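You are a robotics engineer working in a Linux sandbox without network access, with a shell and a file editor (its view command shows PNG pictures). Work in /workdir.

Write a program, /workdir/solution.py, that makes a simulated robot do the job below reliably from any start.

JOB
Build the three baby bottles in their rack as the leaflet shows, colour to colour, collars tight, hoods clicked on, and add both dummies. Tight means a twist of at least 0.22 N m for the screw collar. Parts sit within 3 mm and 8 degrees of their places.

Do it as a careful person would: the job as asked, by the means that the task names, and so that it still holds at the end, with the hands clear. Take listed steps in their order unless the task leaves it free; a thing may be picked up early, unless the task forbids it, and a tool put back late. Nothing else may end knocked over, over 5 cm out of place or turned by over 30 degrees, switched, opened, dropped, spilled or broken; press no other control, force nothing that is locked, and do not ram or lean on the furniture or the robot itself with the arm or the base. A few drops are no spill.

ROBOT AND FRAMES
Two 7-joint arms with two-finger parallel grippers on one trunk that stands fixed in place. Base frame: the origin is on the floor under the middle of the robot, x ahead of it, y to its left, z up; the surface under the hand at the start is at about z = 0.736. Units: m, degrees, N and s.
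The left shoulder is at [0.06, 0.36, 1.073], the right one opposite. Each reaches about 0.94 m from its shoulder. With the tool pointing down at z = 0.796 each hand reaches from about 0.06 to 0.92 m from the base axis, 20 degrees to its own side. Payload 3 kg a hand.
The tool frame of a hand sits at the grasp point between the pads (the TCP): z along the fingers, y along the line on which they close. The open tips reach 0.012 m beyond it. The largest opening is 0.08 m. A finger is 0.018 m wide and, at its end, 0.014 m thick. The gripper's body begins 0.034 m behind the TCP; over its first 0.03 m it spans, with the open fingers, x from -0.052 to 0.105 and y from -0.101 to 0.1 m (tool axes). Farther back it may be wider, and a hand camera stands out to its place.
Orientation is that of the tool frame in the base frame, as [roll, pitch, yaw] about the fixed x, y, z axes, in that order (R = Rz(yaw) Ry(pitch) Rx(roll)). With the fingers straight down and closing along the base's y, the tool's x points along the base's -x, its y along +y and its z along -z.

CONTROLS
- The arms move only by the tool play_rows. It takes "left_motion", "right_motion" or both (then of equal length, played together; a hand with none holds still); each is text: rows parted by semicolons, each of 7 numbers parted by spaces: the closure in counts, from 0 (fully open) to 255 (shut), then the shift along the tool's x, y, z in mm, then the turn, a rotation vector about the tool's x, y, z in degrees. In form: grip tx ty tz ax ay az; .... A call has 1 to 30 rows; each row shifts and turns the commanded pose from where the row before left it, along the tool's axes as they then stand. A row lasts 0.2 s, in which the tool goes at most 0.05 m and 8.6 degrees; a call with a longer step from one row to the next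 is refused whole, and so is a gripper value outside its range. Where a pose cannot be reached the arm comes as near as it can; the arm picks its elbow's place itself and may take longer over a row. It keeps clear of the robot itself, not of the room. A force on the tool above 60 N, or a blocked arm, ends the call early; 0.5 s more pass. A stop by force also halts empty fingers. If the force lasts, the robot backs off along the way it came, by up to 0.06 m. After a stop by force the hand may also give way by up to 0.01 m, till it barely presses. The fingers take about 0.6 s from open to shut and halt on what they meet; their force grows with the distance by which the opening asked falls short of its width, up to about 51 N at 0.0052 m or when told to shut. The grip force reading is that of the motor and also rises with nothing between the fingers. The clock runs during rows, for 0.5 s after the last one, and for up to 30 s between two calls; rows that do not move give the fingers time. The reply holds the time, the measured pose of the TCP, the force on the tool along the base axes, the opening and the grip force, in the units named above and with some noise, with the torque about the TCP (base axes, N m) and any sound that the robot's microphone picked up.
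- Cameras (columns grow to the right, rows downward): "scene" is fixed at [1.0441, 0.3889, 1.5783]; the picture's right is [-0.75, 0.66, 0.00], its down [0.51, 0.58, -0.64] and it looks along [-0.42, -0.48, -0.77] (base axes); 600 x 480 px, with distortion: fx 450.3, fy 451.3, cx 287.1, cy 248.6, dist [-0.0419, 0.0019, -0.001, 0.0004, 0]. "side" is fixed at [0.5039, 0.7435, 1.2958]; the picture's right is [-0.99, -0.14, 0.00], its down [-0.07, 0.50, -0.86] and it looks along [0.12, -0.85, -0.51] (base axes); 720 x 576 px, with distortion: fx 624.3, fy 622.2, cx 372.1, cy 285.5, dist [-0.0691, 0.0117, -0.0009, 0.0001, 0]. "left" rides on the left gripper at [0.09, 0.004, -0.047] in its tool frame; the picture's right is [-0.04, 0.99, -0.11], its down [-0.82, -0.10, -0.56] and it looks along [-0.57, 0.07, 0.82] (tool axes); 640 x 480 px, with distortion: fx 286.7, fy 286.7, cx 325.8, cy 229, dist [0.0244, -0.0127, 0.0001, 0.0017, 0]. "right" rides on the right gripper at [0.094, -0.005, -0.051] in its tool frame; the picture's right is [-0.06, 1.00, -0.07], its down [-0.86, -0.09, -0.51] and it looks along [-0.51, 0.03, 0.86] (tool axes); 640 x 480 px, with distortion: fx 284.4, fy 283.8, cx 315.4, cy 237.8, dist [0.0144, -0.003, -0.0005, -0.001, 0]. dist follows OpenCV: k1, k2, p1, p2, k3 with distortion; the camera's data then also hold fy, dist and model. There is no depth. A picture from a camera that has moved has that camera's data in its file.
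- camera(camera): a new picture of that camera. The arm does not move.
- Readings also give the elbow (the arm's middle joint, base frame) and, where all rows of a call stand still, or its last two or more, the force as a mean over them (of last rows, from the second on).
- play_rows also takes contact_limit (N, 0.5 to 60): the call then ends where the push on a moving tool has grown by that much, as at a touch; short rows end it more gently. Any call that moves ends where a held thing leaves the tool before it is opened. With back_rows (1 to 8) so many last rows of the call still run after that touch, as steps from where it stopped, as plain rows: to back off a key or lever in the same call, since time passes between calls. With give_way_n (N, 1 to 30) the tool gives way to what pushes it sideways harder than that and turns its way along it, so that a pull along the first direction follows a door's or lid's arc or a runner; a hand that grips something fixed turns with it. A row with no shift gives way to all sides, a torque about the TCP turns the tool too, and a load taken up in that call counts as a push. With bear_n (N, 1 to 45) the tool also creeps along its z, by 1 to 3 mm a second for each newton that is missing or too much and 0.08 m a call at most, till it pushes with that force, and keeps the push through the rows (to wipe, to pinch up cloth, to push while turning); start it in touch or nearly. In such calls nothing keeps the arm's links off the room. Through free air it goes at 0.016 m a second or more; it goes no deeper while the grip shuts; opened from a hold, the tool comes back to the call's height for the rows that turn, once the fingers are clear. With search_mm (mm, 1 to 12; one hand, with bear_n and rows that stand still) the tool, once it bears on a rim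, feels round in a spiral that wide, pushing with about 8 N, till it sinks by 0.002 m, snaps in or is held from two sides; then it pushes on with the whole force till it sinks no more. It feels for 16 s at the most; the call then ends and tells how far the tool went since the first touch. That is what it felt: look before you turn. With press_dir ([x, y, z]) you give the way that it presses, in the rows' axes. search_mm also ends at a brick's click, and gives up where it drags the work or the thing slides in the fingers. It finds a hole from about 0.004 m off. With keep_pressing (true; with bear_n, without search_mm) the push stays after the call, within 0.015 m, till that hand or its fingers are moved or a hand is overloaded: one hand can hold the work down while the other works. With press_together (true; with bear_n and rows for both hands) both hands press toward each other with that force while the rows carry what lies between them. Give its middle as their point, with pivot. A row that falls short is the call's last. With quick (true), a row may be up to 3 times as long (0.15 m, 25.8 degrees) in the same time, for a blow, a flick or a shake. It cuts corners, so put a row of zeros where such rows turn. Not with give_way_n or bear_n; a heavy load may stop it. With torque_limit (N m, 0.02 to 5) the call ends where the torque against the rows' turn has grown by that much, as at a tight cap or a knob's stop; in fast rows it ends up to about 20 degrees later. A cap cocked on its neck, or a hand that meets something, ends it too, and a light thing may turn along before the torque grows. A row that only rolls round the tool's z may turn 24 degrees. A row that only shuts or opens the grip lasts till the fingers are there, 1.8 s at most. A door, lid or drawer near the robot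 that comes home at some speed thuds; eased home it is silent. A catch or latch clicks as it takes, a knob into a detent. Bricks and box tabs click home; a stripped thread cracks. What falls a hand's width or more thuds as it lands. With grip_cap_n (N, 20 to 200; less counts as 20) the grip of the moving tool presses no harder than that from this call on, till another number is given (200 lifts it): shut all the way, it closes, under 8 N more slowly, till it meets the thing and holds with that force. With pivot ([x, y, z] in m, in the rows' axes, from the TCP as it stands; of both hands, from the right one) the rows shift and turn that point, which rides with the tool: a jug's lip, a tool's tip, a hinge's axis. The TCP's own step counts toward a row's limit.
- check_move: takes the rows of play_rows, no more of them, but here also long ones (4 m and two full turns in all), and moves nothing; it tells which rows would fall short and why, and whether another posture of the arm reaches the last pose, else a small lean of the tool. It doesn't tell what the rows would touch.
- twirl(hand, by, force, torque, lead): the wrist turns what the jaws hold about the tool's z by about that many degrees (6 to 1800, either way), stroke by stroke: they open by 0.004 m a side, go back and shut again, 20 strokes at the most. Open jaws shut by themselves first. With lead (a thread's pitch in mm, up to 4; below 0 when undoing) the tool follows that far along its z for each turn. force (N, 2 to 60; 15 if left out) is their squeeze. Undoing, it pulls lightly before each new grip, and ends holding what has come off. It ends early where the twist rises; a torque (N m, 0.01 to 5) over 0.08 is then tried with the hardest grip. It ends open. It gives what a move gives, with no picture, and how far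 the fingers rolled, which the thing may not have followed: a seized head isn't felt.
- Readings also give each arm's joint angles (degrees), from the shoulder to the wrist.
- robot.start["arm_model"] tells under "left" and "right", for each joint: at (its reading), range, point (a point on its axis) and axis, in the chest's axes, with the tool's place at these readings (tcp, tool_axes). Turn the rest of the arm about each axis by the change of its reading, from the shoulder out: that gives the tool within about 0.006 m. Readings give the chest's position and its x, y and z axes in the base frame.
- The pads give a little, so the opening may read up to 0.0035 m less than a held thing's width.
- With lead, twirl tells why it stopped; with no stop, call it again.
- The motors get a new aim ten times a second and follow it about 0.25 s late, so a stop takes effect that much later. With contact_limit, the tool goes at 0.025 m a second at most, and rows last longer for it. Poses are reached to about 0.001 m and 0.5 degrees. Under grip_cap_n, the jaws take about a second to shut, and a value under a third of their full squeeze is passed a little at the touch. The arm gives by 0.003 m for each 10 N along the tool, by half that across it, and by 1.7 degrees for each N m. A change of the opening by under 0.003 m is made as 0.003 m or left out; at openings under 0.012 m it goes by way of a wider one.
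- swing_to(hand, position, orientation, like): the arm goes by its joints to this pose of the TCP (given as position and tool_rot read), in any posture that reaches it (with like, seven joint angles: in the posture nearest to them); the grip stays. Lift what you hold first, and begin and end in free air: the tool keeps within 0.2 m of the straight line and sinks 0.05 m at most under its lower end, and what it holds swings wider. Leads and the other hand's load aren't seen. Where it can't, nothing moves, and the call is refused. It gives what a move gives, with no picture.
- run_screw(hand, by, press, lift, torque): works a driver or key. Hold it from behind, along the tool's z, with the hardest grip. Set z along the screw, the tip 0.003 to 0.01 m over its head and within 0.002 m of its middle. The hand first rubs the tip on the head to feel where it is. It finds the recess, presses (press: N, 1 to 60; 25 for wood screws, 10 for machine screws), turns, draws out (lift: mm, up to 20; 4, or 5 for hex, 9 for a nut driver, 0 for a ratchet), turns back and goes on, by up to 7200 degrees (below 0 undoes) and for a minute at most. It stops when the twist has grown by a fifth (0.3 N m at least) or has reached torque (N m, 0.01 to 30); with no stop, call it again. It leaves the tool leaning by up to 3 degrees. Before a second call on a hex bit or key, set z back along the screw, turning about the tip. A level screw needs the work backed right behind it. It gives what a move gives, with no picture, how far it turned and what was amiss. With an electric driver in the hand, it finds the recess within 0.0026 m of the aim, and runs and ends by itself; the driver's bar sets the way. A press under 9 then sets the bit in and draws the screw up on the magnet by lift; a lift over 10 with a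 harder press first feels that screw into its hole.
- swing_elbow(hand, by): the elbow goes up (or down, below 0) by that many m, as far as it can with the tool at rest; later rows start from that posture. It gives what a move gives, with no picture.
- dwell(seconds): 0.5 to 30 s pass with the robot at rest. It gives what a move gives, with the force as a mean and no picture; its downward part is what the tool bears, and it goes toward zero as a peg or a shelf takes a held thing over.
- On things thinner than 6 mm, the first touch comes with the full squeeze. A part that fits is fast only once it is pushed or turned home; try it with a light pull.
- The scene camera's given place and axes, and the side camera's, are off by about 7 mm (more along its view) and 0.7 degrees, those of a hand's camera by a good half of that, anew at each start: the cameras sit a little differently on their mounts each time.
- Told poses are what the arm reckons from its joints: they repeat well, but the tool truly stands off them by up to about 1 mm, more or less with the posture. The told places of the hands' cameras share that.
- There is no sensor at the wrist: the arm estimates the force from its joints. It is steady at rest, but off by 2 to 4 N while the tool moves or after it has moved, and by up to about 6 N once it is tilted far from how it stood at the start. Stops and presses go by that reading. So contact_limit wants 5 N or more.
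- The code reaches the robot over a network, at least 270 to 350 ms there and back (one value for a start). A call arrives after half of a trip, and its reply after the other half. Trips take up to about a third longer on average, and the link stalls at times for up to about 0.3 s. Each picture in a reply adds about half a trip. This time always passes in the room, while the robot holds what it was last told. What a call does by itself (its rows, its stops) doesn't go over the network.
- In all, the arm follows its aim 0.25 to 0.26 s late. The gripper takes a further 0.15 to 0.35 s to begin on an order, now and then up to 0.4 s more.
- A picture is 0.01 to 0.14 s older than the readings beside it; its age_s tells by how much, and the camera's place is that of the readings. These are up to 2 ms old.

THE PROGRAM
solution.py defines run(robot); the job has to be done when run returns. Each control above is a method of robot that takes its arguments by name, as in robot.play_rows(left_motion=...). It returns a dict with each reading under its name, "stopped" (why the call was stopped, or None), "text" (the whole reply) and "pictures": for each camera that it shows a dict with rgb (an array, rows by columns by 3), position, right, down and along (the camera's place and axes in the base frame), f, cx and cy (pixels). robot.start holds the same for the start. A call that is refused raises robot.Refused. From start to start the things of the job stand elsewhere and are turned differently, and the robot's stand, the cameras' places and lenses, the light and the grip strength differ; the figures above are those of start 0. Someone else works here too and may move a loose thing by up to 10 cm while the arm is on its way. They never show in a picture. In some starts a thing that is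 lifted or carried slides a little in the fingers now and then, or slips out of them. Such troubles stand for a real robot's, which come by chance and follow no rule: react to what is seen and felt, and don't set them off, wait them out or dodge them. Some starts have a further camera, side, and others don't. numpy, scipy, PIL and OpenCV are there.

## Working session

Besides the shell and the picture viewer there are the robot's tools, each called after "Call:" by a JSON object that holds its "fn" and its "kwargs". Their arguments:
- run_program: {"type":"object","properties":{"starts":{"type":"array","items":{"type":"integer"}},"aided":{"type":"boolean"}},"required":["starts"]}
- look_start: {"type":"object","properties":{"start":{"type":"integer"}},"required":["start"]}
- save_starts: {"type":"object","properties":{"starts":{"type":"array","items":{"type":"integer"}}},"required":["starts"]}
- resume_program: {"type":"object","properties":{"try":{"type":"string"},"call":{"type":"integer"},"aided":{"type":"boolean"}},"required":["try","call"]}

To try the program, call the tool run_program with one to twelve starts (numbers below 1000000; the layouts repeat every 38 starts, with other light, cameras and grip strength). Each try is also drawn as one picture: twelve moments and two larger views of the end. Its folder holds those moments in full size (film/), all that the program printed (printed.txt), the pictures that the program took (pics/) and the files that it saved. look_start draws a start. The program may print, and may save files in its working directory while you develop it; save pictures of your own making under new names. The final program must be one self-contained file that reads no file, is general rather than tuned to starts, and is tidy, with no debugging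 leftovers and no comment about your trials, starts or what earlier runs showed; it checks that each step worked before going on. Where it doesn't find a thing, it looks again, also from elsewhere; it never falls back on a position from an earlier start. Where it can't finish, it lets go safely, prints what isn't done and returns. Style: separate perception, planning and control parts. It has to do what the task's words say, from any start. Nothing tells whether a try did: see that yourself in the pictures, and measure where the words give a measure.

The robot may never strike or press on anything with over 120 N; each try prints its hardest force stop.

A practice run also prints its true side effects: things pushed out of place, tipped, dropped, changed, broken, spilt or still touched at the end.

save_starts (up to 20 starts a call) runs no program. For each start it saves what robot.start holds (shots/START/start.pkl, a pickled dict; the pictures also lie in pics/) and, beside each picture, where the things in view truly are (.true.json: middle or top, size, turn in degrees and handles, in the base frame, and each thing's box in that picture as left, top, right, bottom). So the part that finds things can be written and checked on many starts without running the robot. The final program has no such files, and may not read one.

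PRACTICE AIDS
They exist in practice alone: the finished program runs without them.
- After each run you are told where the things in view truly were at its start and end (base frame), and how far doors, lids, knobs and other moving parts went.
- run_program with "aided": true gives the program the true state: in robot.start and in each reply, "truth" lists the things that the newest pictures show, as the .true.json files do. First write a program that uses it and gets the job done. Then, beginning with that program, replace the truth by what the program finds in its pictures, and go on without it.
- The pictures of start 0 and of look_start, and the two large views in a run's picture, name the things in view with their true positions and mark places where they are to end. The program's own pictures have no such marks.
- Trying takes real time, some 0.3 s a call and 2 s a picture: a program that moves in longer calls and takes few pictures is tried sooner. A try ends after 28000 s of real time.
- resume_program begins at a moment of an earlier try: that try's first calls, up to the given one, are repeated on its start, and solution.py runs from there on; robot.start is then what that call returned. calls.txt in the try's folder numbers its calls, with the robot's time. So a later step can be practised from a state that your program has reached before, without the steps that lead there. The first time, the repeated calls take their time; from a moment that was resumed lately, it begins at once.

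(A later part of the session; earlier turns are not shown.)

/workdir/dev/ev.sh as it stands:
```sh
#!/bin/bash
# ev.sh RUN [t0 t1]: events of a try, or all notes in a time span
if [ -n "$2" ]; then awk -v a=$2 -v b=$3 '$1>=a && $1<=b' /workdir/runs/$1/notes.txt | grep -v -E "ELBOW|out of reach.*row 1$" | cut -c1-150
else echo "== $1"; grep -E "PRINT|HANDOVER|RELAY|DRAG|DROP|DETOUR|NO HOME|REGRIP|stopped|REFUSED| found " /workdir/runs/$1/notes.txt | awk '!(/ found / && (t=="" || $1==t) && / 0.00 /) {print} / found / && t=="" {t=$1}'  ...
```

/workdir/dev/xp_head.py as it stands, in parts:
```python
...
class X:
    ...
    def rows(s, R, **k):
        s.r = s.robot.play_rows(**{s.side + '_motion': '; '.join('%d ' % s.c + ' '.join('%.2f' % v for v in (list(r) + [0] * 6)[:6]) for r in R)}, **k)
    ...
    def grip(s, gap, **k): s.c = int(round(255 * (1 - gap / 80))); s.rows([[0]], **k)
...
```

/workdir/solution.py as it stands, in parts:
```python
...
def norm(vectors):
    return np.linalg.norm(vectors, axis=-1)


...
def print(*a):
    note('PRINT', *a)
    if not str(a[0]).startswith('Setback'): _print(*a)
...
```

Call:
{"fn": "run_program", "kwargs": {"starts": [71,120,122,123,124,125,126,127,128,129], "aided": true}}

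```text
start 71: the program ran to its end; ended at 1162 s after 561 calls; force stops 0; side effects: none; picture: runs/036_start71/film.png
truly, at the start (base frame, m): bottle rack middle [0.504, 0.043, 0.752], turned 12.0 degrees; baby bottle middle [0.464, 0.306, 0.787], turned 122.0 degrees; air vent middle [0.44, -0.325, 0.764], turned 178.0 degrees; bottle teat middle [0.796, 0.445, 0.753], turned 129.0 degrees; baby bottle middle [0.766, 0.341, 0.787], turned 66.0 degrees; air vent middle [0.716, -0.05, 0.764], turned -105.0 degrees; bottle teat middle [0.453, 0.375, 0.753], turned -134.0 degrees; baby bottle middle [0.718, 0.202, 0.787], turned 16.0 degrees; air vent middle [0.74, -0.231, 0.764], turned -110.0 degrees; bottle teat middle [0.551, 0.428, 0.753], turned -103.0 degrees; baby dummy middle [0.575, -0.313, 0.755], turned 73.0 degrees; baby dummy middle [0.481, -0.129, 0.755], turned -92.0 degrees; screw collar middle [0.492, -0.233, 0.746], turned 4.0 degrees; bottle hood middle [0.381, -0.267, 0.754], turned -94.0 degrees; screw collar middle [0.687, -0.439, 0.746], turned -133.0 degrees; bottle hood middle [0.509, 0.156, 0.754], turned -99.0 degrees
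truly, at the end (base frame, m): bottle rack middle [0.505, 0.043, 0.752], turned 11.0 degrees; baby bottle middle [0.413, 0.047, 0.794], turned 150.0 degrees; air vent middle [0.502, 0.064, 0.831], turned 126.0 degrees; bottle teat middle [0.413, 0.047, 0.868], turned 154.0 degrees; baby bottle middle [0.502, 0.064, 0.794], turned -72.0 degrees; air vent middle [0.588, 0.081, 0.831], turned -71.0 degrees; bottle teat middle [0.588, 0.081, 0.868], turned 67.0 degrees; baby bottle middle [0.589, 0.081, 0.794], turned -94.0 degrees; air vent middle [0.413, 0.047, 0.831], turned 6.0 degrees; bottle teat middle [0.502, 0.064, 0.868], turned 91.0 degrees; baby dummy middle [0.468, 0.003, 0.765], turned -5.0 degrees; baby dummy middle [0.555, 0.02, 0.765], turned 168.0 degrees; screw collar middle [0.413, 0.047, 0.847], turned -125.0 degrees; bottle hood middle [0.413, 0.047, 0.873], turned -74.0 degrees; screw collar middle [0.502, 0.064, 0.847], turned -161.0 degrees; bottle hood middle [0.502, 0.064, 0.873], turned -70.0 degrees
All three bottles are built and both dummies are in.
setbacks 1 twists 0.36 0.38 0.33

start 120: the program ran to its end; ended at 1341 s after 658 calls; force stops 0; side effects: none; picture: runs/036_start120/film.png
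truly, at the start (base frame, m): bottle rack middle [0.624, -0.103, 0.756], turned 87.0 degrees; baby bottle middle [0.758, 0.077, 0.789], turned 61.0 degrees; air vent middle [0.795, -0.24, 0.768], turned -25.0 degrees; bottle teat middle [0.715, -0.621, 0.756], turned 156.0 degrees; baby bottle middle [0.76, -0.08, 0.789], turned 159.0 degrees; air vent middle [0.648, -0.45, 0.772], turned -108.0 degrees; bottle teat middle [0.473, -0.274, 0.756], turned -152.0 degrees; baby bottle middle [0.931, 0.14, 0.789], turned 9.0 degrees; air vent middle [0.765, -0.383, 0.768], turned -136.0 degrees; bottle teat middle [0.663, 0.087, 0.756], turned -32.0 degrees; baby dummy middle [0.466, -0.21, 0.759], turned 94.0 degrees; baby dummy middle [0.603, -0.332, 0.759], turned 75.0 degrees; screw collar middle [0.786, 0.19, 0.751], turned -158.0 degrees; bottle hood middle [0.457, -0.373, 0.758], turned 172.0 degrees; screw collar middle [0.57, -0.44, 0.751], turned -78.0 degrees; bottle hood middle [0.378, -0.555, 0.758], turned 85.0 degrees
truly, at the end (base frame, m): bottle rack middle [0.624, -0.102, 0.756], turned 86.0 degrees; baby bottle middle [0.597, -0.186, 0.796], turned -171.0 degrees; air vent middle [0.604, -0.1, 0.831], turned -149.0 degrees; bottle teat middle [0.605, -0.1, 0.866], turned -91.0 degrees; baby bottle middle [0.604, -0.1, 0.796], turned -3.0 degrees; air vent middle [0.598, -0.186, 0.831], turned 66.0 degrees; bottle teat middle [0.61, -0.015, 0.866], turned 16.0 degrees; baby bottle middle [0.611, -0.015, 0.796], turned 1.0 degrees; air vent middle [0.61, -0.015, 0.831], turned -81.0 degrees; bottle teat middle [0.597, -0.186, 0.866], turned 110.0 degrees; baby dummy middle [0.658, -0.062, 0.769], turned 115.0 degrees; baby dummy middle [0.652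, -0.148, 0.769], turned 165.0 degrees; screw collar middle [0.597, -0.186, 0.846], turned 96.0 degrees; bottle hood middle [0.597, -0.186, 0.87], turned -59.0 degrees; screw collar middle [0.604, -0.1, 0.846], turned -94.0 degrees; bottle hood middle [0.604, -0.1, 0.87], turned 175.0 degrees
All three bottles are built and both dummies are in.
setbacks 2 twists 0.19 0.32 0.32 0.27 0.37

start 122: the program ran to its end; ended at 1206 s after 634 calls; force stops 0; side effects: none; picture: runs/036_start122/film.png
truly, at the start (base frame, m): bottle rack middle [0.516, 0.013, 0.761], turned -22.0 degrees; baby bottle middle [0.468, 0.357, 0.796], turned 77.0 degrees; air vent middle [0.711, -0.284, 0.774], turned -124.0 degrees; bottle teat middle [0.589, 0.36, 0.762], turned -108.0 degrees; baby bottle middle [0.732, 0.122, 0.796], turned 48.0 degrees; air vent middle [0.511, -0.166, 0.774], turned -128.0 degrees; bottle teat middle [0.733, 0.413, 0.762], turned -49.0 degrees; baby bottle middle [0.685, 0.293, 0.796], turned -170.0 degrees; air vent middle [0.697, -0.022, 0.774], turned 163.0 degrees; bottle teat middle [0.65, 0.136, 0.762], turned -45.0 degrees; baby dummy middle [0.653, -0.501, 0.765], turned 9.0 degrees; baby dummy middle [0.456, -0.454, 0.765], turned 88.0 degrees; screw collar middle [0.416, -0.377, 0.756], turned -171.0 degrees; bottle hood middle [0.518, -0.372, 0.763], turned 179.0 degrees; screw collar middle [0.5, -0.234, 0.756], turned 5.0 degrees; bottle hood middle [0.431, -0.18, 0.763], turned 165.0 degrees
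truly, at the end (base frame, m): bottle rack middle [0.518, 0.014, 0.761], turned -22.0 degrees; baby bottle middle [0.443, 0.069, 0.803], turned 76.0 degrees; air vent middle [0.527, 0.035, 0.841], turned 37.0 degrees; bottle teat middle [0.611, 0.001, 0.879], turned -93.0 degrees; baby bottle middle [0.527, 0.035, 0.803], turned 149.0 degrees; air vent middle [0.611, 0.001, 0.841], turned -77.0 degrees; bottle teat middle [0.527, 0.035, 0.879], turned 32.0 degrees; baby bottle middle [0.611, 0.0, 0.803], turned -160.0 degrees; air vent middle [0.443, 0.069, 0.841], turned -64.0 degrees; bottle teat middle [0.443, 0.068, 0.879], turned 52.0 degrees; baby dummy middle [0.464, 0.001, 0.775], turned 20.0 degrees; baby dummy middle [0.547, -0.033, 0.775], turned -12.0 degrees; screw collar middle [0.443, 0.069, 0.857], turned -126.0 degrees; bottle hood middle [0.443, 0.069, 0.883], turned -111.0 degrees; screw collar middle [0.527, 0.035, 0.857], turned 3.0 degrees; bottle hood middle [0.527, 0.035, 0.883], turned 175.0 degrees
All three bottles are built and both dummies are in.
setbacks 1 twists 0.28 0.41 0.28 0.25 0.35 0.23 0.33

start 123: the program ran to its end; ended at 1266 s after 630 calls; force stops 0; side effects: none; picture: runs/036_start123/film.png
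truly, at the start (base frame, m): bottle rack middle [0.598, 0.054, 0.766], turned -95.0 degrees; baby bottle middle [0.635, 0.43, 0.799], turned -35.0 degrees; air vent middle [0.586, -0.328, 0.778], turned -177.0 degrees; bottle teat middle [0.644, 0.312, 0.767], turned -136.0 degrees; baby bottle middle [0.719, 0.181, 0.799], turned 164.0 degrees; air vent middle [0.697, -0.46, 0.778], turned -6.0 degrees; bottle teat middle [0.855, 0.4, 0.767], turned -118.0 degrees; baby bottle middle [0.537, 0.277, 0.799], turned -104.0 degrees; air vent middle [0.745, 0.024, 0.778], turned -36.0 degrees; bottle teat middle [0.398, 0.389, 0.767], turned 137.0 degrees; baby dummy middle [0.852, -0.339, 0.769], turned -178.0 degrees; baby dummy middle [0.719, -0.285, 0.774], turned 94.0 degrees; screw collar middle [0.482, -0.027, 0.761], turned 87.0 degrees; bottle hood middle [0.644, -0.319, 0.768], turned 177.0 degrees; screw collar middle [0.514, -0.12, 0.761], turned -51.0 degrees; bottle hood middle [0.629, -0.107, 0.768], turned 87.0 degrees
truly, at the end (base frame, m): bottle rack middle [0.599, 0.053, 0.766], turned -96.0 degrees; baby bottle middle [0.629, 0.135, 0.806], turned 19.0 degrees; air vent middle [0.619, 0.052, 0.841], turned -105.0 degrees; baby bottle middle [0.62, 0.051, 0.806], turned -165.0 degrees; air vent middle [0.611, -0.032, 0.841], turned 121.0 degrees; bottle teat middle [0.619, 0.052, 0.876], turned -79.0 degrees; baby bottle middle [0.611, -0.033, 0.806], turned -47.0 degrees; air vent middle [0.629, 0.135, 0.841], turned 50.0 degrees; bottle teat middle [0.611, -0.032, 0.876], turned 157.0 degrees; baby dummy middle [0.565, 0.014, 0.779], turned -62.0 degrees; baby dummy middle [0.573, 0.099, 0.779], turned 54.0 degrees; screw collar middle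 [0.629, 0.135, 0.856], turned 8.0 degrees; bottle hood middle [0.629, 0.135, 0.88], turned -163.0 degrees; screw collar middle [0.62, 0.051, 0.855], turned 162.0 degrees; bottle hood middle [0.62, 0.051, 0.88], turned 77.0 degrees; screw collar middle [0.611, -0.033, 0.856], turned 1.0 degrees
All three bottles are built and both dummies are in.
setbacks 2 twists 0.35 0.21 0.37 0.33

start 124: the program ran to its end; ended at 1088 s after 556 calls; force stops 0; side effects: none; picture: runs/036_start124/film.png
truly, at the start (base frame, m): bottle rack middle [0.593, -0.122, 0.749], turned -99.0 degrees; baby bottle middle [0.738, 0.193, 0.781], turned -150.0 degrees; air vent middle [0.486, -0.414, 0.76], turned 91.0 degrees; bottle teat middle [0.715, -0.069, 0.749], turned 130.0 degrees; baby bottle middle [0.788, 0.28, 0.781], turned -176.0 degrees; air vent middle [0.74, -0.326, 0.76], turned 48.0 degrees; bottle teat middle [0.507, 0.398, 0.749], turned 30.0 degrees; baby bottle middle [0.596, 0.195, 0.781], turned 160.0 degrees; air vent middle [0.564, -0.329, 0.743], turned -91.0 degrees; bottle teat middle [0.521, 0.194, 0.749], turned -92.0 degrees; baby dummy middle [0.685, -0.454, 0.752], turned 116.0 degrees; baby dummy middle [0.361, -0.486, 0.752], turned -103.0 degrees; screw collar middle [0.402, -0.408, 0.744], turned -82.0 degrees; bottle hood middle [0.387, -0.259, 0.751], turned -46.0 degrees; screw collar middle [0.704, -0.536, 0.744], turned 95.0 degrees; bottle hood middle [0.396, -0.109, 0.751], turned -17.0 degrees
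truly, at the end (base frame, m): bottle rack middle [0.597, -0.121, 0.749], turned -100.0 degrees; baby bottle middle [0.631, -0.041, 0.788], turned -53.0 degrees; bottle teat middle [0.602, -0.208, 0.858], turned 113.0 degrees; baby bottle middle [0.616, -0.124, 0.788], turned -58.0 degrees; air vent middle [0.631, -0.041, 0.823], turned -148.0 degrees; bottle teat middle [0.616, -0.124, 0.858], turned 108.0 degrees; baby bottle middle [0.602, -0.207, 0.788], turned -105.0 degrees; air vent middle [0.602, -0.208, 0.823], turned -98.0 degrees; bottle teat middle [0.631, -0.041, 0.858], turned -12.0 degrees; baby dummy middle [0.573, -0.075, 0.761], turned 86.0 degrees; baby dummy middle [0.559, -0.158, 0.761], turned 67.0 degrees; screw collar middle [0.631, -0.041, 0.838], turned -64.0 degrees; bottle hood middle [0.631, -0.041, 0.862], turned -6.0 degrees; screw collar middle [0.616, -0.124, 0.838], turned 56.0 degrees; bottle hood middle [0.616, -0.124, 0.862], turned 33.0 degrees; screw collar middle [0.602, -0.207, 0.838], turned -77.0 degrees
All three bottles are built and both dummies are in.
setbacks 0 twists 0.32 0.17 0.25 0.29 0.35

start 125: the program ran to its end; ended at 1215 s after 579 calls; force stops 0; side effects: none; picture: runs/036_start125/film.png
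truly, at the start (base frame, m): bottle rack middle [0.612, 0.015, 0.766], turned -80.0 degrees; baby bottle middle [0.562, 0.404, 0.804], turned -171.0 degrees; air vent middle [0.445, -0.022, 0.779], turned -20.0 degrees; bottle teat middle [0.675, 0.207, 0.767], turned -151.0 degrees; baby bottle middle [0.736, 0.059, 0.804], turned 45.0 degrees; air vent middle [0.384, -0.121, 0.779], turned 84.0 degrees; bottle teat middle [0.66, -0.53, 0.767], turned 93.0 degrees; baby bottle middle [0.508, 0.298, 0.804], turned -3.0 degrees; air vent middle [0.712, -0.247, 0.779], turned 6.0 degrees; bottle teat middle [0.525, -0.276, 0.767], turned -16.0 degrees; baby dummy middle [0.791, -0.429, 0.77], turned -26.0 degrees; baby dummy middle [0.443, -0.338, 0.77], turned 46.0 degrees; screw collar middle [0.737, -0.016, 0.76], turned 176.0 degrees; bottle hood middle [0.422, -0.251, 0.768], turned 25.0 degrees; screw collar middle [0.477, -0.433, 0.76], turned 54.0 degrees; bottle hood middle [0.453, -0.126, 0.768], turned 141.0 degrees
truly, at the end (base frame, m): bottle rack middle [0.613, 0.015, 0.766], turned -81.0 degrees; baby bottle middle [0.62, 0.115, 0.811], turned -15.0 degrees; air vent middle [0.636, 0.018, 0.852], turned 177.0 degrees; bottle teat middle [0.636, 0.018, 0.892], turned 75.0 degrees; baby bottle middle [0.635, 0.019, 0.811], turned -119.0 degrees; air vent middle [0.619, 0.115, 0.852], turned -59.0 degrees; bottle teat middle [0.619, 0.115, 0.892], turned -39.0 degrees; baby bottle middle [0.651, -0.077, 0.811], turned -146.0 degrees; air vent middle [0.651, -0.078, 0.852], turned -160.0 degrees; baby dummy middle [0.57, 0.057, 0.78], turned -36.0 degrees; baby dummy middle [0.585, -0.039, 0.78], turned -124.0 degrees; screw collar middle [0.62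, 0.115, 0.869], turned -29.0 degrees; bottle hood middle [0.62, 0.115, 0.897], turned 45.0 degrees; screw collar middle [0.635, 0.019, 0.869], turned 91.0 degrees; bottle hood middle [0.635, 0.019, 0.897], turned -179.0 degrees; screw collar middle [0.651, -0.077, 0.869], turned 89.0 degrees
All three bottles are built and both dummies are in.
setbacks 3 twists 0.36 0.39 0.36

start 126: the program ran to its end; ended at 1169 s after 599 calls; force stops 0; side effects: none; picture: runs/036_start126/film.png
truly, at the start (base frame, m): bottle rack middle [0.544, 0.103, 0.762], turned -88.0 degrees; baby bottle middle [0.48, 0.295, 0.795], turned 116.0 degrees; air vent middle [0.834, -0.204, 0.774], turned -2.0 degrees; bottle teat middle [0.603, 0.276, 0.763], turned 118.0 degrees; baby bottle middle [0.679, 0.345, 0.795], turned -138.0 degrees; air vent middle [0.635, -0.315, 0.779], turned -37.0 degrees; bottle teat middle [0.506, 0.461, 0.763], turned -151.0 degrees; baby bottle middle [0.401, 0.367, 0.795], turned -87.0 degrees; air vent middle [0.38, -0.043, 0.774], turned -28.0 degrees; bottle teat middle [0.678, 0.149, 0.763], turned -145.0 degrees; baby dummy middle [0.483, -0.331, 0.765], turned 47.0 degrees; baby dummy middle [0.704, -0.128, 0.765], turned -116.0 degrees; screw collar middle [0.533, -0.239, 0.757], turned -85.0 degrees; bottle hood middle [0.356, -0.157, 0.764], turned -29.0 degrees; screw collar middle [0.457, -0.223, 0.757], turned 44.0 degrees; bottle hood middle [0.52, -0.099, 0.764], turned -53.0 degrees
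truly, at the end (base frame, m): bottle rack middle [0.546, 0.102, 0.762], turned -89.0 degrees; baby bottle middle [0.566, 0.187, 0.802], turned -98.0 degrees; air vent middle [0.569, 0.017, 0.837], turned -158.0 degrees; bottle teat middle [0.566, 0.186, 0.872], turned -54.0 degrees; baby bottle middle [0.566, 0.102, 0.802], turned 48.0 degrees; air vent middle [0.567, 0.102, 0.837], turned -163.0 degrees; bottle teat middle [0.567, 0.102, 0.872], turned -19.0 degrees; baby bottle middle [0.568, 0.018, 0.802], turned 28.0 degrees; air vent middle [0.565, 0.186, 0.837], turned 160.0 degrees; bottle teat middle [0.568, 0.017, 0.872], turned 7.0 degrees; baby dummy middle [0.517, 0.059, 0.775], turned -131.0 degrees; baby dummy middle [0.515, 0.143, 0.775], turned 94.0 degrees; screw collar middle [0.566, 0.187, 0.852], turned -140.0 degrees; bottle hood middle [0.566, 0.187, 0.876], turned 11.0 degrees; screw collar middle [0.566, 0.102, 0.852], turned 38.0 degrees; bottle hood middle [0.566, 0.102, 0.876], turned -34.0 degrees
All three bottles are built and both dummies are in.
setbacks 0 twists 0.27 0.30 0.21 0.23 0.31 0.32

start 127: the program ran to its end; ended at 1233 s after 650 calls; force stops 0; side effects: none; picture: runs/036_start127/film.png
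truly, at the start (base frame, m): bottle rack middle [0.567, -0.142, 0.757], turned -80.0 degrees; baby bottle middle [0.427, -0.008, 0.792], turned -96.0 degrees; air vent middle [0.369, -0.258, 0.769], turned -146.0 degrees; bottle teat middle [0.698, 0.03, 0.757], turned 124.0 degrees; baby bottle middle [0.467, 0.165, 0.792], turned -107.0 degrees; air vent middle [0.575, -0.434, 0.777], turned 90.0 degrees; bottle teat middle [0.752, -0.091, 0.757], turned 75.0 degrees; baby bottle middle [0.7, 0.305, 0.792], turned 109.0 degrees; air vent middle [0.665, -0.613, 0.769], turned -144.0 degrees; bottle teat middle [0.797, 0.137, 0.757], turned 177.0 degrees; baby dummy middle [0.7, -0.466, 0.76], turned 109.0 degrees; baby dummy middle [0.5, -0.626, 0.755], turned -62.0 degrees; screw collar middle [0.707, -0.373, 0.751], turned -41.0 degrees; bottle hood middle [0.381, -0.393, 0.759], turned 162.0 degrees; screw collar middle [0.405, -0.16, 0.751], turned -66.0 degrees; bottle hood middle [0.348, -0.544, 0.759], turned 150.0 degrees
truly, at the end (base frame, m): bottle rack middle [0.572, -0.14, 0.757], turned -82.0 degrees; baby bottle middle [0.58, -0.049, 0.798], turned 92.0 degrees; air vent middle [0.607, -0.226, 0.836], turned -79.0 degrees; bottle teat middle [0.607, -0.226, 0.873], turned -12.0 degrees; baby bottle middle [0.594, -0.137, 0.798], turned 55.0 degrees; air vent middle [0.594, -0.137, 0.836], turned -65.0 degrees; bottle teat middle [0.594, -0.137, 0.873], turned -59.0 degrees; baby bottle middle [0.607, -0.226, 0.798], turned -22.0 degrees; air vent middle [0.58, -0.048, 0.836], turned 83.0 degrees; bottle teat middle [0.58, -0.048, 0.873], turned -27.0 degrees; baby dummy middle [0.533, -0.101, 0.77], turned 99.0 degrees; baby dummy middle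 [0.546, -0.19, 0.77], turned 3.0 degrees; screw collar middle [0.58, -0.049, 0.852], turned -124.0 degrees; bottle hood middle [0.58, -0.049, 0.877], turned -149.0 degrees; screw collar middle [0.594, -0.137, 0.852], turned -112.0 degrees; bottle hood middle [0.594, -0.137, 0.877], turned -120.0 degrees
All three bottles are built and both dummies are in.
setbacks 1 twists 0.22 0.36 0.26 0.29 0.14 0.21 0.24

start 128: the program ran to its end; ended at 1234 s after 659 calls; force stops 0; side effects: none; picture: runs/036_start128/film.png
truly, at the start (base frame, m): bottle rack middle [0.593, -0.027, 0.762], turned -103.0 degrees; baby bottle middle [0.505, 0.258, 0.796], turned 178.0 degrees; air vent middle [0.506, -0.005, 0.774], turned 27.0 degrees; bottle teat middle [0.702, 0.426, 0.763], turned 163.0 degrees; baby bottle middle [0.73, 0.185, 0.796], turned 41.0 degrees; air vent middle [0.465, -0.397, 0.774], turned -141.0 degrees; bottle teat middle [0.671, 0.116, 0.763], turned -99.0 degrees; baby bottle middle [0.737, 0.268, 0.796], turned 93.0 degrees; air vent middle [0.685, -0.369, 0.774], turned -126.0 degrees; bottle teat middle [0.39, -0.306, 0.763], turned -46.0 degrees; baby dummy middle [0.401, -0.472, 0.766], turned -8.0 degrees; baby dummy middle [0.39, -0.401, 0.766], turned 24.0 degrees; screw collar middle [0.451, -0.19, 0.757], turned 83.0 degrees; bottle hood middle [0.361, -0.223, 0.764], turned -109.0 degrees; screw collar middle [0.595, 0.183, 0.757], turned -37.0 degrees; bottle hood middle [0.447, 0.039, 0.764], turned 157.0 degrees
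truly, at the end (base frame, m): bottle rack middle [0.595, -0.027, 0.762], turned -103.0 degrees; baby bottle middle [0.636, 0.053, 0.803], turned 43.0 degrees; air vent middle [0.636, 0.053, 0.839], turned -120.0 degrees; bottle teat middle [0.636, 0.053, 0.875], turned 11.0 degrees; baby bottle middle [0.615, -0.032, 0.803], turned -171.0 degrees; air vent middle [0.596, -0.116, 0.839], turned 172.0 degrees; bottle teat middle [0.596, -0.116, 0.875], turned 104.0 degrees; baby bottle middle [0.595, -0.116, 0.803], turned -53.0 degrees; air vent middle [0.615, -0.033, 0.839], turned 69.0 degrees; bottle teat middle [0.615, -0.033, 0.875], turned 101.0 degrees; baby dummy middle [0.575, 0.022, 0.775], turned -169.0 degrees; baby dummy middle [0.555, -0.062, 0.775], turned -156.0 degrees; screw collar middle [0.636, 0.053, 0.855], turned 81.0 degrees; bottle hood middle [0.636, 0.053, 0.879], turned -69.0 degrees; screw collar middle [0.615, -0.032, 0.855], turned -166.0 degrees; bottle hood middle [0.615, -0.032, 0.879], turned 127.0 degrees
All three bottles are built and both dummies are in.
setbacks 1 twists 0.22 0.25 0.25 0.24 0.35 0.15 0.17 0.23

start 129: the program ran to its end; ended at 1081 s after 539 calls; force stops 0; side effects: none; picture: runs/036_start129/film.png
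truly, at the start (base frame, m): bottle rack middle [0.579, -0.131, 0.75], turned -101.0 degrees; baby bottle middle [0.545, 0.079, 0.784], turned -94.0 degrees; air vent middle [0.506, -0.661, 0.762], turned -171.0 degrees; bottle teat middle [0.734, 0.32, 0.751], turned -41.0 degrees; baby bottle middle [0.683, -0.243, 0.784], turned 121.0 degrees; air vent middle [0.683, -0.378, 0.762], turned 64.0 degrees; bottle teat middle [0.649, 0.131, 0.751], turned -165.0 degrees; baby bottle middle [0.726, 0.157, 0.784], turned -97.0 degrees; air vent middle [0.472, -0.474, 0.762], turned 175.0 degrees; bottle teat middle [0.72, -0.048, 0.751], turned 164.0 degrees; baby dummy middle [0.379, -0.518, 0.753], turned -37.0 degrees; baby dummy middle [0.632, -0.605, 0.746], turned -5.0 degrees; screw collar middle [0.322, -0.35, 0.744], turned 86.0 degrees; bottle hood middle [0.434, -0.619, 0.752], turned -176.0 degrees; screw collar middle [0.526, -0.313, 0.744], turned 149.0 degrees; bottle hood middle [0.409, -0.362, 0.752], turned 43.0 degrees
truly, at the end (base frame, m): bottle rack middle [0.58, -0.131, 0.75], turned -102.0 degrees; baby bottle middle [0.619, -0.048, 0.791], turned 102.0 degrees; bottle teat middle [0.601, -0.135, 0.865], turned 112.0 degrees; baby bottle middle [0.601, -0.135, 0.791], turned -45.0 degrees; air vent middle [0.601, -0.135, 0.828], turned -93.0 degrees; bottle teat middle [0.618, -0.048, 0.865], turned 23.0 degrees; baby bottle middle [0.583, -0.222, 0.791], turned 55.0 degrees; air vent middle [0.583, -0.221, 0.828], turned 57.0 degrees; bottle teat middle [0.583, -0.221, 0.865], turned 80.0 degrees; baby dummy middle [0.539, -0.168, 0.763], turned 133.0 degrees; baby dummy middle [0.557, -0.08, 0.763], turned -8.0 degrees; screw collar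 middle [0.619, -0.048, 0.844], turned 47.0 degrees; bottle hood middle [0.619, -0.048, 0.869], turned -87.0 degrees; screw collar middle [0.601, -0.135, 0.844], turned 109.0 degrees; bottle hood middle [0.601, -0.135, 0.869], turned 83.0 degrees; screw collar middle [0.583, -0.222, 0.844], turned 168.0 degrees
All three bottles are built and both dummies are in.
setbacks 0 twists 0.37 0.50 0.36
```

```bash
cd /workdir/dev; for r in 026_start17 036_start127 036_start128 036_start124; do echo $r; grep " twist " ../runs/$r/notes.txt | cut -c1-150; done; for s in 71 120 122 123 125 127 128; do ./ev.sh 036_start$s; done; cat ../runs/027_start17/printed.txt ../runs/028_start17/printed.txt | cut -c1-250 | head -60
```

```text
026_start17
 729  twist 0.31 [25, 48, 36, 31, 37, 47, 44, 36, 25, 36, 49] [-9, 12, 6, 17] 9.02 43.5 4.24 -0.10 b 128 rel 21 dz 50
 758  twist 0.10 [28, 34, 36, 33, 44, 31, 23, 37, 37, 36, 14] [21, 28, 26, 13] 8.56 54.0 4.04 -1.30 b 80 rel 20 dz 50
 801  twist 0.20 [39, 33, 41, 43, 46, 48, 44, 33, 43, 56, 47] [26, 26, 16, 31] 13.6 51.2 3.88 -0.50 b 155 rel 21 dz 50
 904  twist 0.34 [28, 50, 38, 52, 49, 55, 44, 63, 46, 49, 48] [8, 28, 22, 3] 11.0 44.5 4.38 -1.10 b 99 rel 21 dz 50
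1023  twist 0.24 [9, 1, 18, 23, 14, 11, 8, 13, 9, 28, 25] [-3, -1, -19, -7] 6.82 42.2 5.37 -0.10 b -163 rel 229 dz 50
1050  twist 0.31 [21, 8, 25, 8, 22, 16, 1, 21, 38, 28, 38] [-7, -1, -12, -17] 11.1 48.4 4.59 -0.70 b 150 rel 230 dz 50
1184  twist 0.17 [35, 26, 42, 39, 47, 42, 19, 37, 41, 53, 56] [36, 28, 17, 17] 11.4 45.2 3.79 -0.10 b 41
1212  twist 0.26 [41, 38, 41, 33, 49, 52, 60, 43, 56, 23, 27] [7, 23, 17, 18] 10.9 53.0 3.79 -0.50 b -6
1252  twist 0.29 [46, 38, 46, 45, 44, 45, 50, 28, 52, 52, 52] [23, 2, 20, 24] 12.7 52.9 3.18 -1.70 b 69
036_start127
 618  twist 0.22 [19, 5, 1, 12, 27, 35, 36, 39, 31, 34, 22] 0.04 7.95 44.0 4.61 0.10 b 138 rel 217 dz 54
 646  twist 0.36 [49, 50, 33, 24, 40, 43, 56, 35, 40, 39, 32] 0.02 9.86 53.0 4.48 -0.90 b 93 rel 216 dz 54
 770  twist 0.26 [17, 20, 26, 28, 31, 33, 31, 35, 32, 26, 32] 0.04 11.2 42.0 3.95 -0.10 b 104 rel 167 dz 54
 796  twist 0.29 [40, 48, 38, 30, 28, 38, 39, 38, 31, 25, 35] 0.05 8.61 47.0 4.28 -0.60 b 55 rel 167 dz 54
 917  twist 0.14 [20, 17, 20, 27, -3, 15, 32, 35, 31, 17, 31] 0.09 11.0 44.7 4.19 -0.90 b -50
 945  twist 0.21 [24, 39, 41, 38, 38, 33, 22, 23, 23, 24, 32] 0.09 6.96 51.9 5.28 -1.10 b -96
 984  twist 0.24 [22, 34, 28, 31, 22, 26, 39, 46, 45, 31, 16] 0.07 8.40 50.2 4.65 -1.40 b -21
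036_start128
 593  twist 0.22 [11, 0, 17, 21, 26, 19, 15, 16, 25, 26, 6] -0.03 10.0 46.4 3.80 -1.10 b 20 rel 322 dz 52
 621  twist 0.25 [30, 13, 23, 36, 20, 32, 15, 14, -5, 16, 28] -0.05 10.5 51.0 3.98 -1.70 b -29 rel 323 dz 52
 662  twist 0.25 [11, 21, 17, 34, 28, 13, 20, 28, 24, 5, 9] -0.06 10.6 52.1 4.25 -1.00 b 43 rel 322 dz 52
 780  twist 0.24 [9, 10, -5, 4, 8, 22, 15, 17, 23, 28, 14] -0.10 8.46 44.5 4.49 -0.90 b -125 rel 354 dz 52
 808  twist 0.35 [19, 4, 32, 21, 12, 19, 24, 43, 19, 37, 24] -0.09 9.71 53.3 5.04 -0.20 b -172 rel 355 dz 52
 934  twist 0.15 [6, 0, 6, 3, 8, 1, 14, 8, 18, 20, 17] -0.05 10.3 43.1 3.67 -1.30 b -83
 962  twist 0.17 [24, 30, 13, 14, 5, 5, 18, 2, 13, 32, 16] -0.04 10.6 52.7 3.61 -1.60 b -131
1005  twist 0.23 [-6, 9, 6, 27, 4, 28, 12, 21, 21, 5, 25] -0.06 10.7 51.5 3.68 -1.70 b -53
036_start124
 570  twist 0.32 [7, 2, 6, 21, 27, 47, 47, 46, 46, 44, 36] 0.03 7.86 43.1 5.55 -0.60 b -53 rel 10 dz 50
 684  twist 0.17 [39, 27, 13, 17, 20, 37, 30, 32, 37, 28, 39] 0.11 7.43 45.8 4.69 -0.70 b -85 rel 247 dz 50
 712  twist 0.25 [26, 34, 28, 28, 43, 50, 38, 28, 37, 38, 28] 0.11 11.1 48.9 4.96 -0.10 b -129 rel 247 dz 50
 754  twist 0.29 [45, 19, 34, 33, 42, 44, 39, 43, 41, 41, 28] 0.09 7.74 48.4 5.23 -0.40 b -58 rel 246 dz 50
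 867  twist 0.35 [24, 21, 24, 33, 34, 39, 56, 44, 39, 43, 31] 0.03 8.98 41.6 2.51 -0.70 b -105
== 036_start71
 101 found teat [453.2 376.0 753.6] 0.98 0.47 leans true[-0.2 -1.0 -0.6] t0
 239    >> stop 3 (left hand): the held thing left the tool
 242 ! vent blue: the part slipped out of the fingers.
 260 found vent [571.2 -73.7 746.6] 75.0 0.46 lies true[-0.2 -0.3 -0.6] t75
1161 PRINT All three bottles are built and both dummies are in.
== 036_start120
 254 ! vent blue: the part is not where it was.
 275 found vent [762.4 -385.4 750.7] 75.6 0.46 lies true[0.6 -0.6 -0.7] t75
 343 DRAG vent right [765.1 -374.2 780.8] [-12.9 -48.3 0.0] 0.00
 383 found vent [748.4 -430.5 750.2] 75.7 0.42 lies true[0.6 -0.5 -0.2] t75
 383 HANDOVER vent right 30.9 -90 75.7
1100 ! hood blue: the part does not sit right.
1341 PRINT All three bottles are built and both dummies are in.
== 036_start122
 802    >> stop 5 (right hand): the held thing left the tool
 805 ! collar yellow: the part slipped out of the fingers.
 819 found yellow collar [405.4 -97.7 756.4] 0.00 0.67 stands 
1205 PRINT All three bottles are built and both dummies are in.
== 036_start123
 156 ! bottle blue: the part slipped out of the fingers.
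 483 found teat [397.2 389.7 766.8] 0.00 0.56 stands true[0.8 -0.7 0.2] t0
 996    >> stop 16 (right hand): the force on the tool changed by as much as was asked
1036    >> stop 16 (right hand): the force on the tool changed by as much as was asked
1068    >> stop 9 (right hand): the held thing left the tool
1070 ! dummy 1: the part slipped out of the fingers.
1087 found dummy [810.2 -71.4 766.8] 130.4 0.43 lies true[-0.2 1.4 0.2] t131
1123 HANDOVER dummy right 143.9 -90 130.4
1266 PRINT All three bottles are built and both dummies are in.
== 036_start125
 181    >> stop 12 (left hand): the held thing left the tool
 184 ! bottle green: the part slipped out of the fingers.
 222    >> stop 6 (left hand): the held thing left the tool
 225 ! bottle yellow: the part slipped out of the fingers.
 242 found yellow bottle [512.8 344.3 774.2] 91.0 0.54 lies true[0.2 -1.3 -1.2] t90
 242 RELAY bottle left 47.8 -52 [540.0 278.0 804.2]
 313    >> stop 18 (left hand): the held thing left the tool
 315 ! bottle yellow: the part slipped out of the fingers.
1214 PRINT All three bottles are built and both dummies are in.
== 036_start127
  98 found dummy [498.9 -626.7 756.4] 67.9 0.43 lies true[1.1 0.7 -1.4] t70
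 286 ! vent yellow: the part is not where it was.
 299 found vent [361.3 -340.8 764.6] 135.4 0.52 lies true[0.7 1.8 -0.6] t135
 299 HANDOVER vent right 28.6 130 135.4
1233 PRINT All three bottles are built and both dummies are in.
== 036_start128
 336 ! teat blue: the part is not where it was.
 355 found teat [653.9 404.3 764.2] 0.00 0.63 stands true[0.1 -0.3 -1.2] t0
1234 PRINT All three bottles are built and both dummies are in.
turn 52 [34, 30, 27, 30, 2] [ 6.  8. 43.]
turn 55 [42, 38, 37, 23, 12] [ 6. 11. 44.]
turn 45 [32, 28, 27, 25, 22] [ 6.  7. 45.]
turn 63 [48, 43, 41, 18, 6] [ 6.  9. 42.]
turn 43 [28, 25, 23, 22, 21] [ 4.  7. 44.]
turn 68 [51, 47, 45, 46, 41] [ 3. 10. 47.]
limit 0.2 18 14 -0.4 stopped in row 3 (left hand): the torque grew by the amount asked; the commanded pose is now the measured one
limit 0.3 2 -2 -2.3 stopped in row 4 (left hand): the torque grew by the amount asked; the commanded pose is now the measured one
limit 0.4 8 20 -2.5 stopped in row 4 (left hand): the torque grew by the amount asked; the commanded pose is now the measured one
limit 0.5 13 5 -3.5 stopped in row 5 (left hand): the torque grew by the amount asked; the commanded pose is now the measured one
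limit 0.2 12 7 -1.6 stopped in row 3 (left hand): the torque grew by the amount asked; the commanded pose is now the measured one
limit 0.3 9 27 -1.1 stopped in row 3 (left hand): the torque grew by the amount asked; the commanded pose is now the measured one
limit 0.4 20 -5 -4.2 stopped in row 6 (left hand): the torque grew by the amount asked; the commanded pose is now the measured one
limit 0.5 0 28 -10.2 None
left 0.035 [-10.6, 4.7, 43.8]
limit 0.15 2 41 -5.4 stopped in row 8 (left hand): 
limit 0.2 24 18 -10.5 None
limit 0.25 3 22 -11.0 None
limit 0.3 -1 17 -11.1 None
limit 0.15 1 14 -1.3 stopped in row 4 (left hand): 
limit 0.2 17 9 -10.9 None
limit 0.25 24 37 -10.8 None
limit 0.3 21 11 -10.6 None
limit 0.15 0 -7 -1.8 stopped in row 4 (left hand): 
limit 0.2 -4 12 -0.8 stopped in row 3 (left hand): 
limit 0.25 17 32 -7.2 stopped in row 9 (left hand): 
limit 0.3 24 21 -11.0 None
```

```bash
cd /workdir/dev; python3 q1.py 036_start128 636 664 | cut -c1-200; grep -c REFUSED ../runs/036_start128/notes.txt; cat q1.py
```

```text
331 637 play 1 85 [-0.4, -0.3, 2.7, 0.2, -0.0, 0.3] {} | [631.8, 54.2, 874.0] [-1.5, -0.1, -0.3] [0.0, -0.27, -0.04] 53.4 0.0 
332 639 play 1 255 [0.0, 0.0, 0.0, 0.0, 0.0, 0.0] {'grip_': 200} | [632.1, 53.9, 873.9] [-1.5, 0.4, -0.8] [-0.03, -0.2, -0.09] 36.5 60.0 
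333 641 play 5 255 [0.0, 0.0, 0.0, 0.0, 0.0, 0.0] {'bear_': 45} | [635.1, 56.3, 873.1] [-8.4, -6.9, 42.2] [-0.21, -0.29, 0.06] 36.5 59.7 
334 642 play 2 255 [-5.9, 2.5, 2.8, 0.0, 0.0, 4.0] {} | [633.0, 54.4, 872.6] [-2.9, 2.0, 43.8] [-0.21, -0.29, 0.11] 36.5 60.2 
335 643 play 2 255 [-2.9, 1.7, 2.4, 0.0, 0.0, 4.0] {} | [633.0, 52.6, 872.8] [-0.4, 5.9, 47.3] [-0.01, -0.31, 0.21] 36.5 60.0 
336 644 play 2 255 [-1.4, 1.3, 1.4, 0.0, 0.0, 4.0] {} | [632.2, 52.1, 872.6] [2.2, 6.9, 47.6] [0.17, -0.2, 0.17] 36.5 59.4 
337 646 play 2 255 [-0.5, 1.5, 1.3, 0.0, 0.0, 4.0] {} | [632.1, 51.8, 872.6] [-0.1, 8.8, 50.3] [0.16, -0.21, 0.34] 36.5 60.0 
338 647 play 2 255 [-0.8, 0.7, 0.5, 0.0, 0.0, 4.0] {} | [631.6, 51.1, 872.5] [-0.4, 8.7, 50.5] [0.18, -0.32, 0.28] 36.5 60.2 
339 648 play 2 255 [-0.8, 0.8, 0.4, 0.0, 0.0, 4.0] {} | [631.2, 50.6, 872.5] [1.6, 10.0, 50.4] [0.29, -0.46, 0.13] 36.5 60.2 
340 650 play 2 255 [-0.1, 0.6, 0.5, 0.0, 0.0, 4.0] {} | [631.7, 49.9, 872.8] [0.8, 10.5, 53.5] [0.44, -0.3, 0.2] 36.5 60.0 
341 651 play 2 255 [-0.0, 0.0, -0.5, 0.0, 0.0, 4.0] {} | [631.7, 50.2, 872.8] [1.0, 9.2, 52.6] [0.11, -0.17, 0.28] 36.5 60.0 
342 652 play 2 255 [-0.1, 0.7, -0.2, 0.0, 0.0, 4.0] {} | [631.6, 49.5, 872.9] [1.2, 11.7, 50.5] [0.34, -0.27, 0.24] 36.5 60.0 
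343 653 play 2 255 [0.2, -0.6, 0.5, 0.0, 0.0, 4.0] {} | [631.5, 50.1, 872.9] [0.5, 10.7, 52.6] [0.3, -0.09, 0.05] 36.5 59.2 
344 655 play 2 255 [-0.1, 0.1, -0.2, 0.0, 0.0, 4.0] {} | [631.4, 49.7, 872.9] [0.7, 10.8, 51.3] [0.33, -0.03, 0.09] 36.5 59.9 
345 656 play 4 255 [4.1, -15.2, 0.6, 0.0, 0.0, 4.0] {'bear_': 45} | [634.4, 55.4, 872.7] [-10.7, -10.5, 48.3] [-0.66, 0.15, 0.0] 36.5 59.8 
346 658 play 4 255 [0.0, 0.0, 0.0, 0.0, 0.0, 0.0] {'bear_': 15} | [633.4, 54.7, 872.6] [-1.7, -1.7, 15.2] [-0.15, -0.19, -0.06] 36.5 59.8 
347 660 play 1 85 [0.0, 0.0, 0.0, 0.0, 0.0, 0.0] {} | [633.3, 54.9, 872.1] [0.3, -0.3, -0.9] [0.11, 0.02, -0.03] 53.6 0.1 
348 661 play 1 85 [0.0, -0.0, -14.0, 0.0, 0.0, 0.0] {} | [632.1, 53.5, 876.8] [0.3, 0.1, -1.3] [0.01, 0.02, -0.08] 53.6 0.1 
349 662 play 3 85 [0.0, 0.0, 0.0, 0.0, 0.0, -48.0] {} | [632.7, 53.5, 876.8] [-0.3, -0.8, -0.8] [0.04, -0.11, -0.01] 53.6 0.2 
350 664 play 3 85 [-0.2, -0.2, -40.0, 0.0, 0.0, 0.0] {} | [632.2, 53.5, 916.8] [-0.7, -0.1, -0.9] [0.02, -0.09, -0.11] 53.6 0.0 
0
import pickle,sys,numpy as np
st,rec=pickle.load(open('/workdir/runs/%s/rec.pkl'%sys.argv[1],'rb'))
t0,t1=map(float,sys.argv[2:4])
for i,(n,k,r) in enumerate(rec):
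    if r and n!='camera' and t0<=r['time_s']<=t1:
        s='left' if 'left_motion' in k or k.get('hand')=='left' else 'right'
        m=k.get(s+'_motion','')
        rows=np.array([[float(x) for x in q.split()] for q in m.split(';')]) if m else np.zeros((1,7))
        print(i,'%.0f'%r['time_s'],n[:4],len(rows),int(rows[0,0]),rows[:,1:].sum(0).round(1).tolist(),{a[:5]:b for a,b in k.items() if 'motion' not in a and a not in('press_dir','hand')},'|',(np.array(r[s+'_position'])*1000).round(1).tolist(),r[s+'_force'],r[s+'_ft_torque'],round(r[s+'_finger_gap']*1000,1),r[s+'_grasp_force'],str(r['stopped'] or '')[:40])
        if len(sys.argv)>4: print(r['text'])
```

```bash
cd /workdir/dev; cat xp_head.py > ../solution.py; cat >> ../solution.py <<'EOF'
def run(robot):
    side = 'left' if robot.start['left_grasp_force'] > 30 else 'right'
    x = X(robot, side, 'collar'); x.c = 255
    def rel():
        T = {t['name'].split()[1]: t for t in robot.camera(camera='scene')['truth'] if np.linalg.norm(1000 * np.array(t['centre'][:2]) - x.pos[:2]) < 20}
        return (T['bottle']['yaw'] - T['collar']['yaw']) % 360, T['bottle']['yaw']
    def turn(P, a):
        n = int(abs(a) / 3)
        x.rows([[0]] * 6 + [[0, 0, 0, *(np.array([0, 0, -a / n]) @ x.rot)]] * n, bear_n=P, press_dir=(-x.rot[2]).round(3).tolist())
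        return P, a, x.r[side + '_force'][2], x.r[side + '_ft_torque'][2], rel()
    P0 = x.pos
    def regrip(a):
        x.grip(54); x.rows([[0, 0, 0, *(np.array([0, 0, -a / 8]) @ x.rot)]] * 8)
        for _ in range(2): x.rows([(P0 + [0, 0, .7] - x.pos) @ x.rot])
        x.grip(0)
    print('start', rel(), 180 - np.degrees(np.arccos(x.rot[2, 2])))
    for P in (4, 10, 18, 27, 36, 45): print('undo', *turn(P, -9))
    turn(6, -3)
    regrip(54); print('undo', *turn(45, -24)); print('undo', *turn(15, -12)); print('undo', *turn(4, -18))
    for P, a in ((4, 54), (8, 54), (14, 27), (20, 27), (27, 27), (35, 27), (45, 27), (45, 27)):
        print('do', *turn(P, a))
        if P in (4, 8, 20, 35): x.rows([[0]] * 6, bear_n=4); regrip(-54)
EOF
```

```text
(no output)
```

Call:
{"fn": "resume_program", "kwargs": {"try": "036_start128", "call": 347, "aided": true}}

```text
start 128: the program ran to its end; ended at 778 s after 66 calls; force stops 0; side effects: baby collar blue is still touched; picture: runs/037_start128/film.png
truly, at the start (base frame, m): bottle rack middle [0.593, -0.027, 0.762], turned -103.0 degrees; baby bottle middle [0.505, 0.258, 0.796], turned 178.0 degrees; air vent middle [0.506, -0.005, 0.774], turned 27.0 degrees; bottle teat middle [0.702, 0.426, 0.763], turned 163.0 degrees; baby bottle middle [0.73, 0.185, 0.796], turned 41.0 degrees; air vent middle [0.465, -0.397, 0.774], turned -141.0 degrees; bottle teat middle [0.671, 0.116, 0.763], turned -99.0 degrees; baby bottle middle [0.737, 0.268, 0.796], turned 93.0 degrees; air vent middle [0.685, -0.369, 0.774], turned -126.0 degrees; bottle teat middle [0.39, -0.306, 0.763], turned -46.0 degrees; baby dummy middle [0.401, -0.472, 0.766], turned -8.0 degrees; baby dummy middle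 [0.39, -0.401, 0.766], turned 24.0 degrees; screw collar middle [0.451, -0.19, 0.757], turned 83.0 degrees; bottle hood middle [0.361, -0.223, 0.764], turned -109.0 degrees; screw collar middle [0.595, 0.183, 0.757], turned -37.0 degrees; bottle hood middle [0.447, 0.039, 0.764], turned 157.0 degrees
truly, at the end (base frame, m): bottle rack middle [0.595, -0.025, 0.762], turned -104.0 degrees; baby bottle middle [0.636, 0.056, 0.803], turned -115.0 degrees; air vent middle [0.637, 0.056, 0.84], turned 84.0 degrees; bottle teat middle [0.638, 0.056, 0.876], turned -145.0 degrees; baby bottle middle [0.615, -0.029, 0.803], turned 21.0 degrees; air vent middle [0.595, -0.116, 0.839], turned -81.0 degrees; bottle teat middle [0.596, -0.116, 0.875], turned -149.0 degrees; baby bottle middle [0.595, -0.115, 0.803], turned 53.0 degrees; air vent middle [0.615, -0.03, 0.839], turned -97.0 degrees; bottle teat middle [0.615, -0.03, 0.875], turned -64.0 degrees; baby dummy middle [0.401, -0.472, 0.766], turned -8.0 degrees; baby dummy middle [0.39, -0.401, 0.766], turned 24.0 degrees; screw collar middle [0.638, 0.056, 0.855], turned -77.0 degrees; bottle hood middle [0.361, -0.223, 0.764], turned -109.0 degrees; screw collar middle [0.595, 0.183, 0.757], turned -37.0 degrees; bottle hood middle [0.447, 0.039, 0.764], turned 157.0 degrees
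start (322.0, 43.0) 0.28284242527755055
undo 4 -9 4.1 0.03 (322.0, 52.0)
undo 10 -9 10.2 -0.23 (322.0, 61.0)
undo 18 -9 17.3 -0.29 (322.0, 70.0)
undo 27 -9 26.7 -0.21 (323.0, 79.0)
undo 36 -9 37.2 -0.18 (322.0, 87.0)
undo 45 -9 46.1 -0.33 (315.0, 89.0)
undo 45 -24 44.6 -0.08 (293.0, 93.0)
undo 15 -12 15.2 -0.05 (281.0, 93.0)
undo 4 -18 3.5 -0.13 (280.0, 110.0)
do 4 54 4.3 -0.08 (296.0, 72.0)
do 8 54 7.5 0.12 (300.0, 22.0)
do 14 27 13.7 -0.05 (304.0, -1.0)
do 20 27 17.9 -0.04 (310.0, -22.0)
do 27 27 26.8 -0.07 (313.0, -43.0)
do 35 27 33.9 0.01 (323.0, -60.0)
do 45 27 44.9 0.25 (322.0, -88.0)
do 45 27 45.0 0.2 (322.0, -115.0)
```

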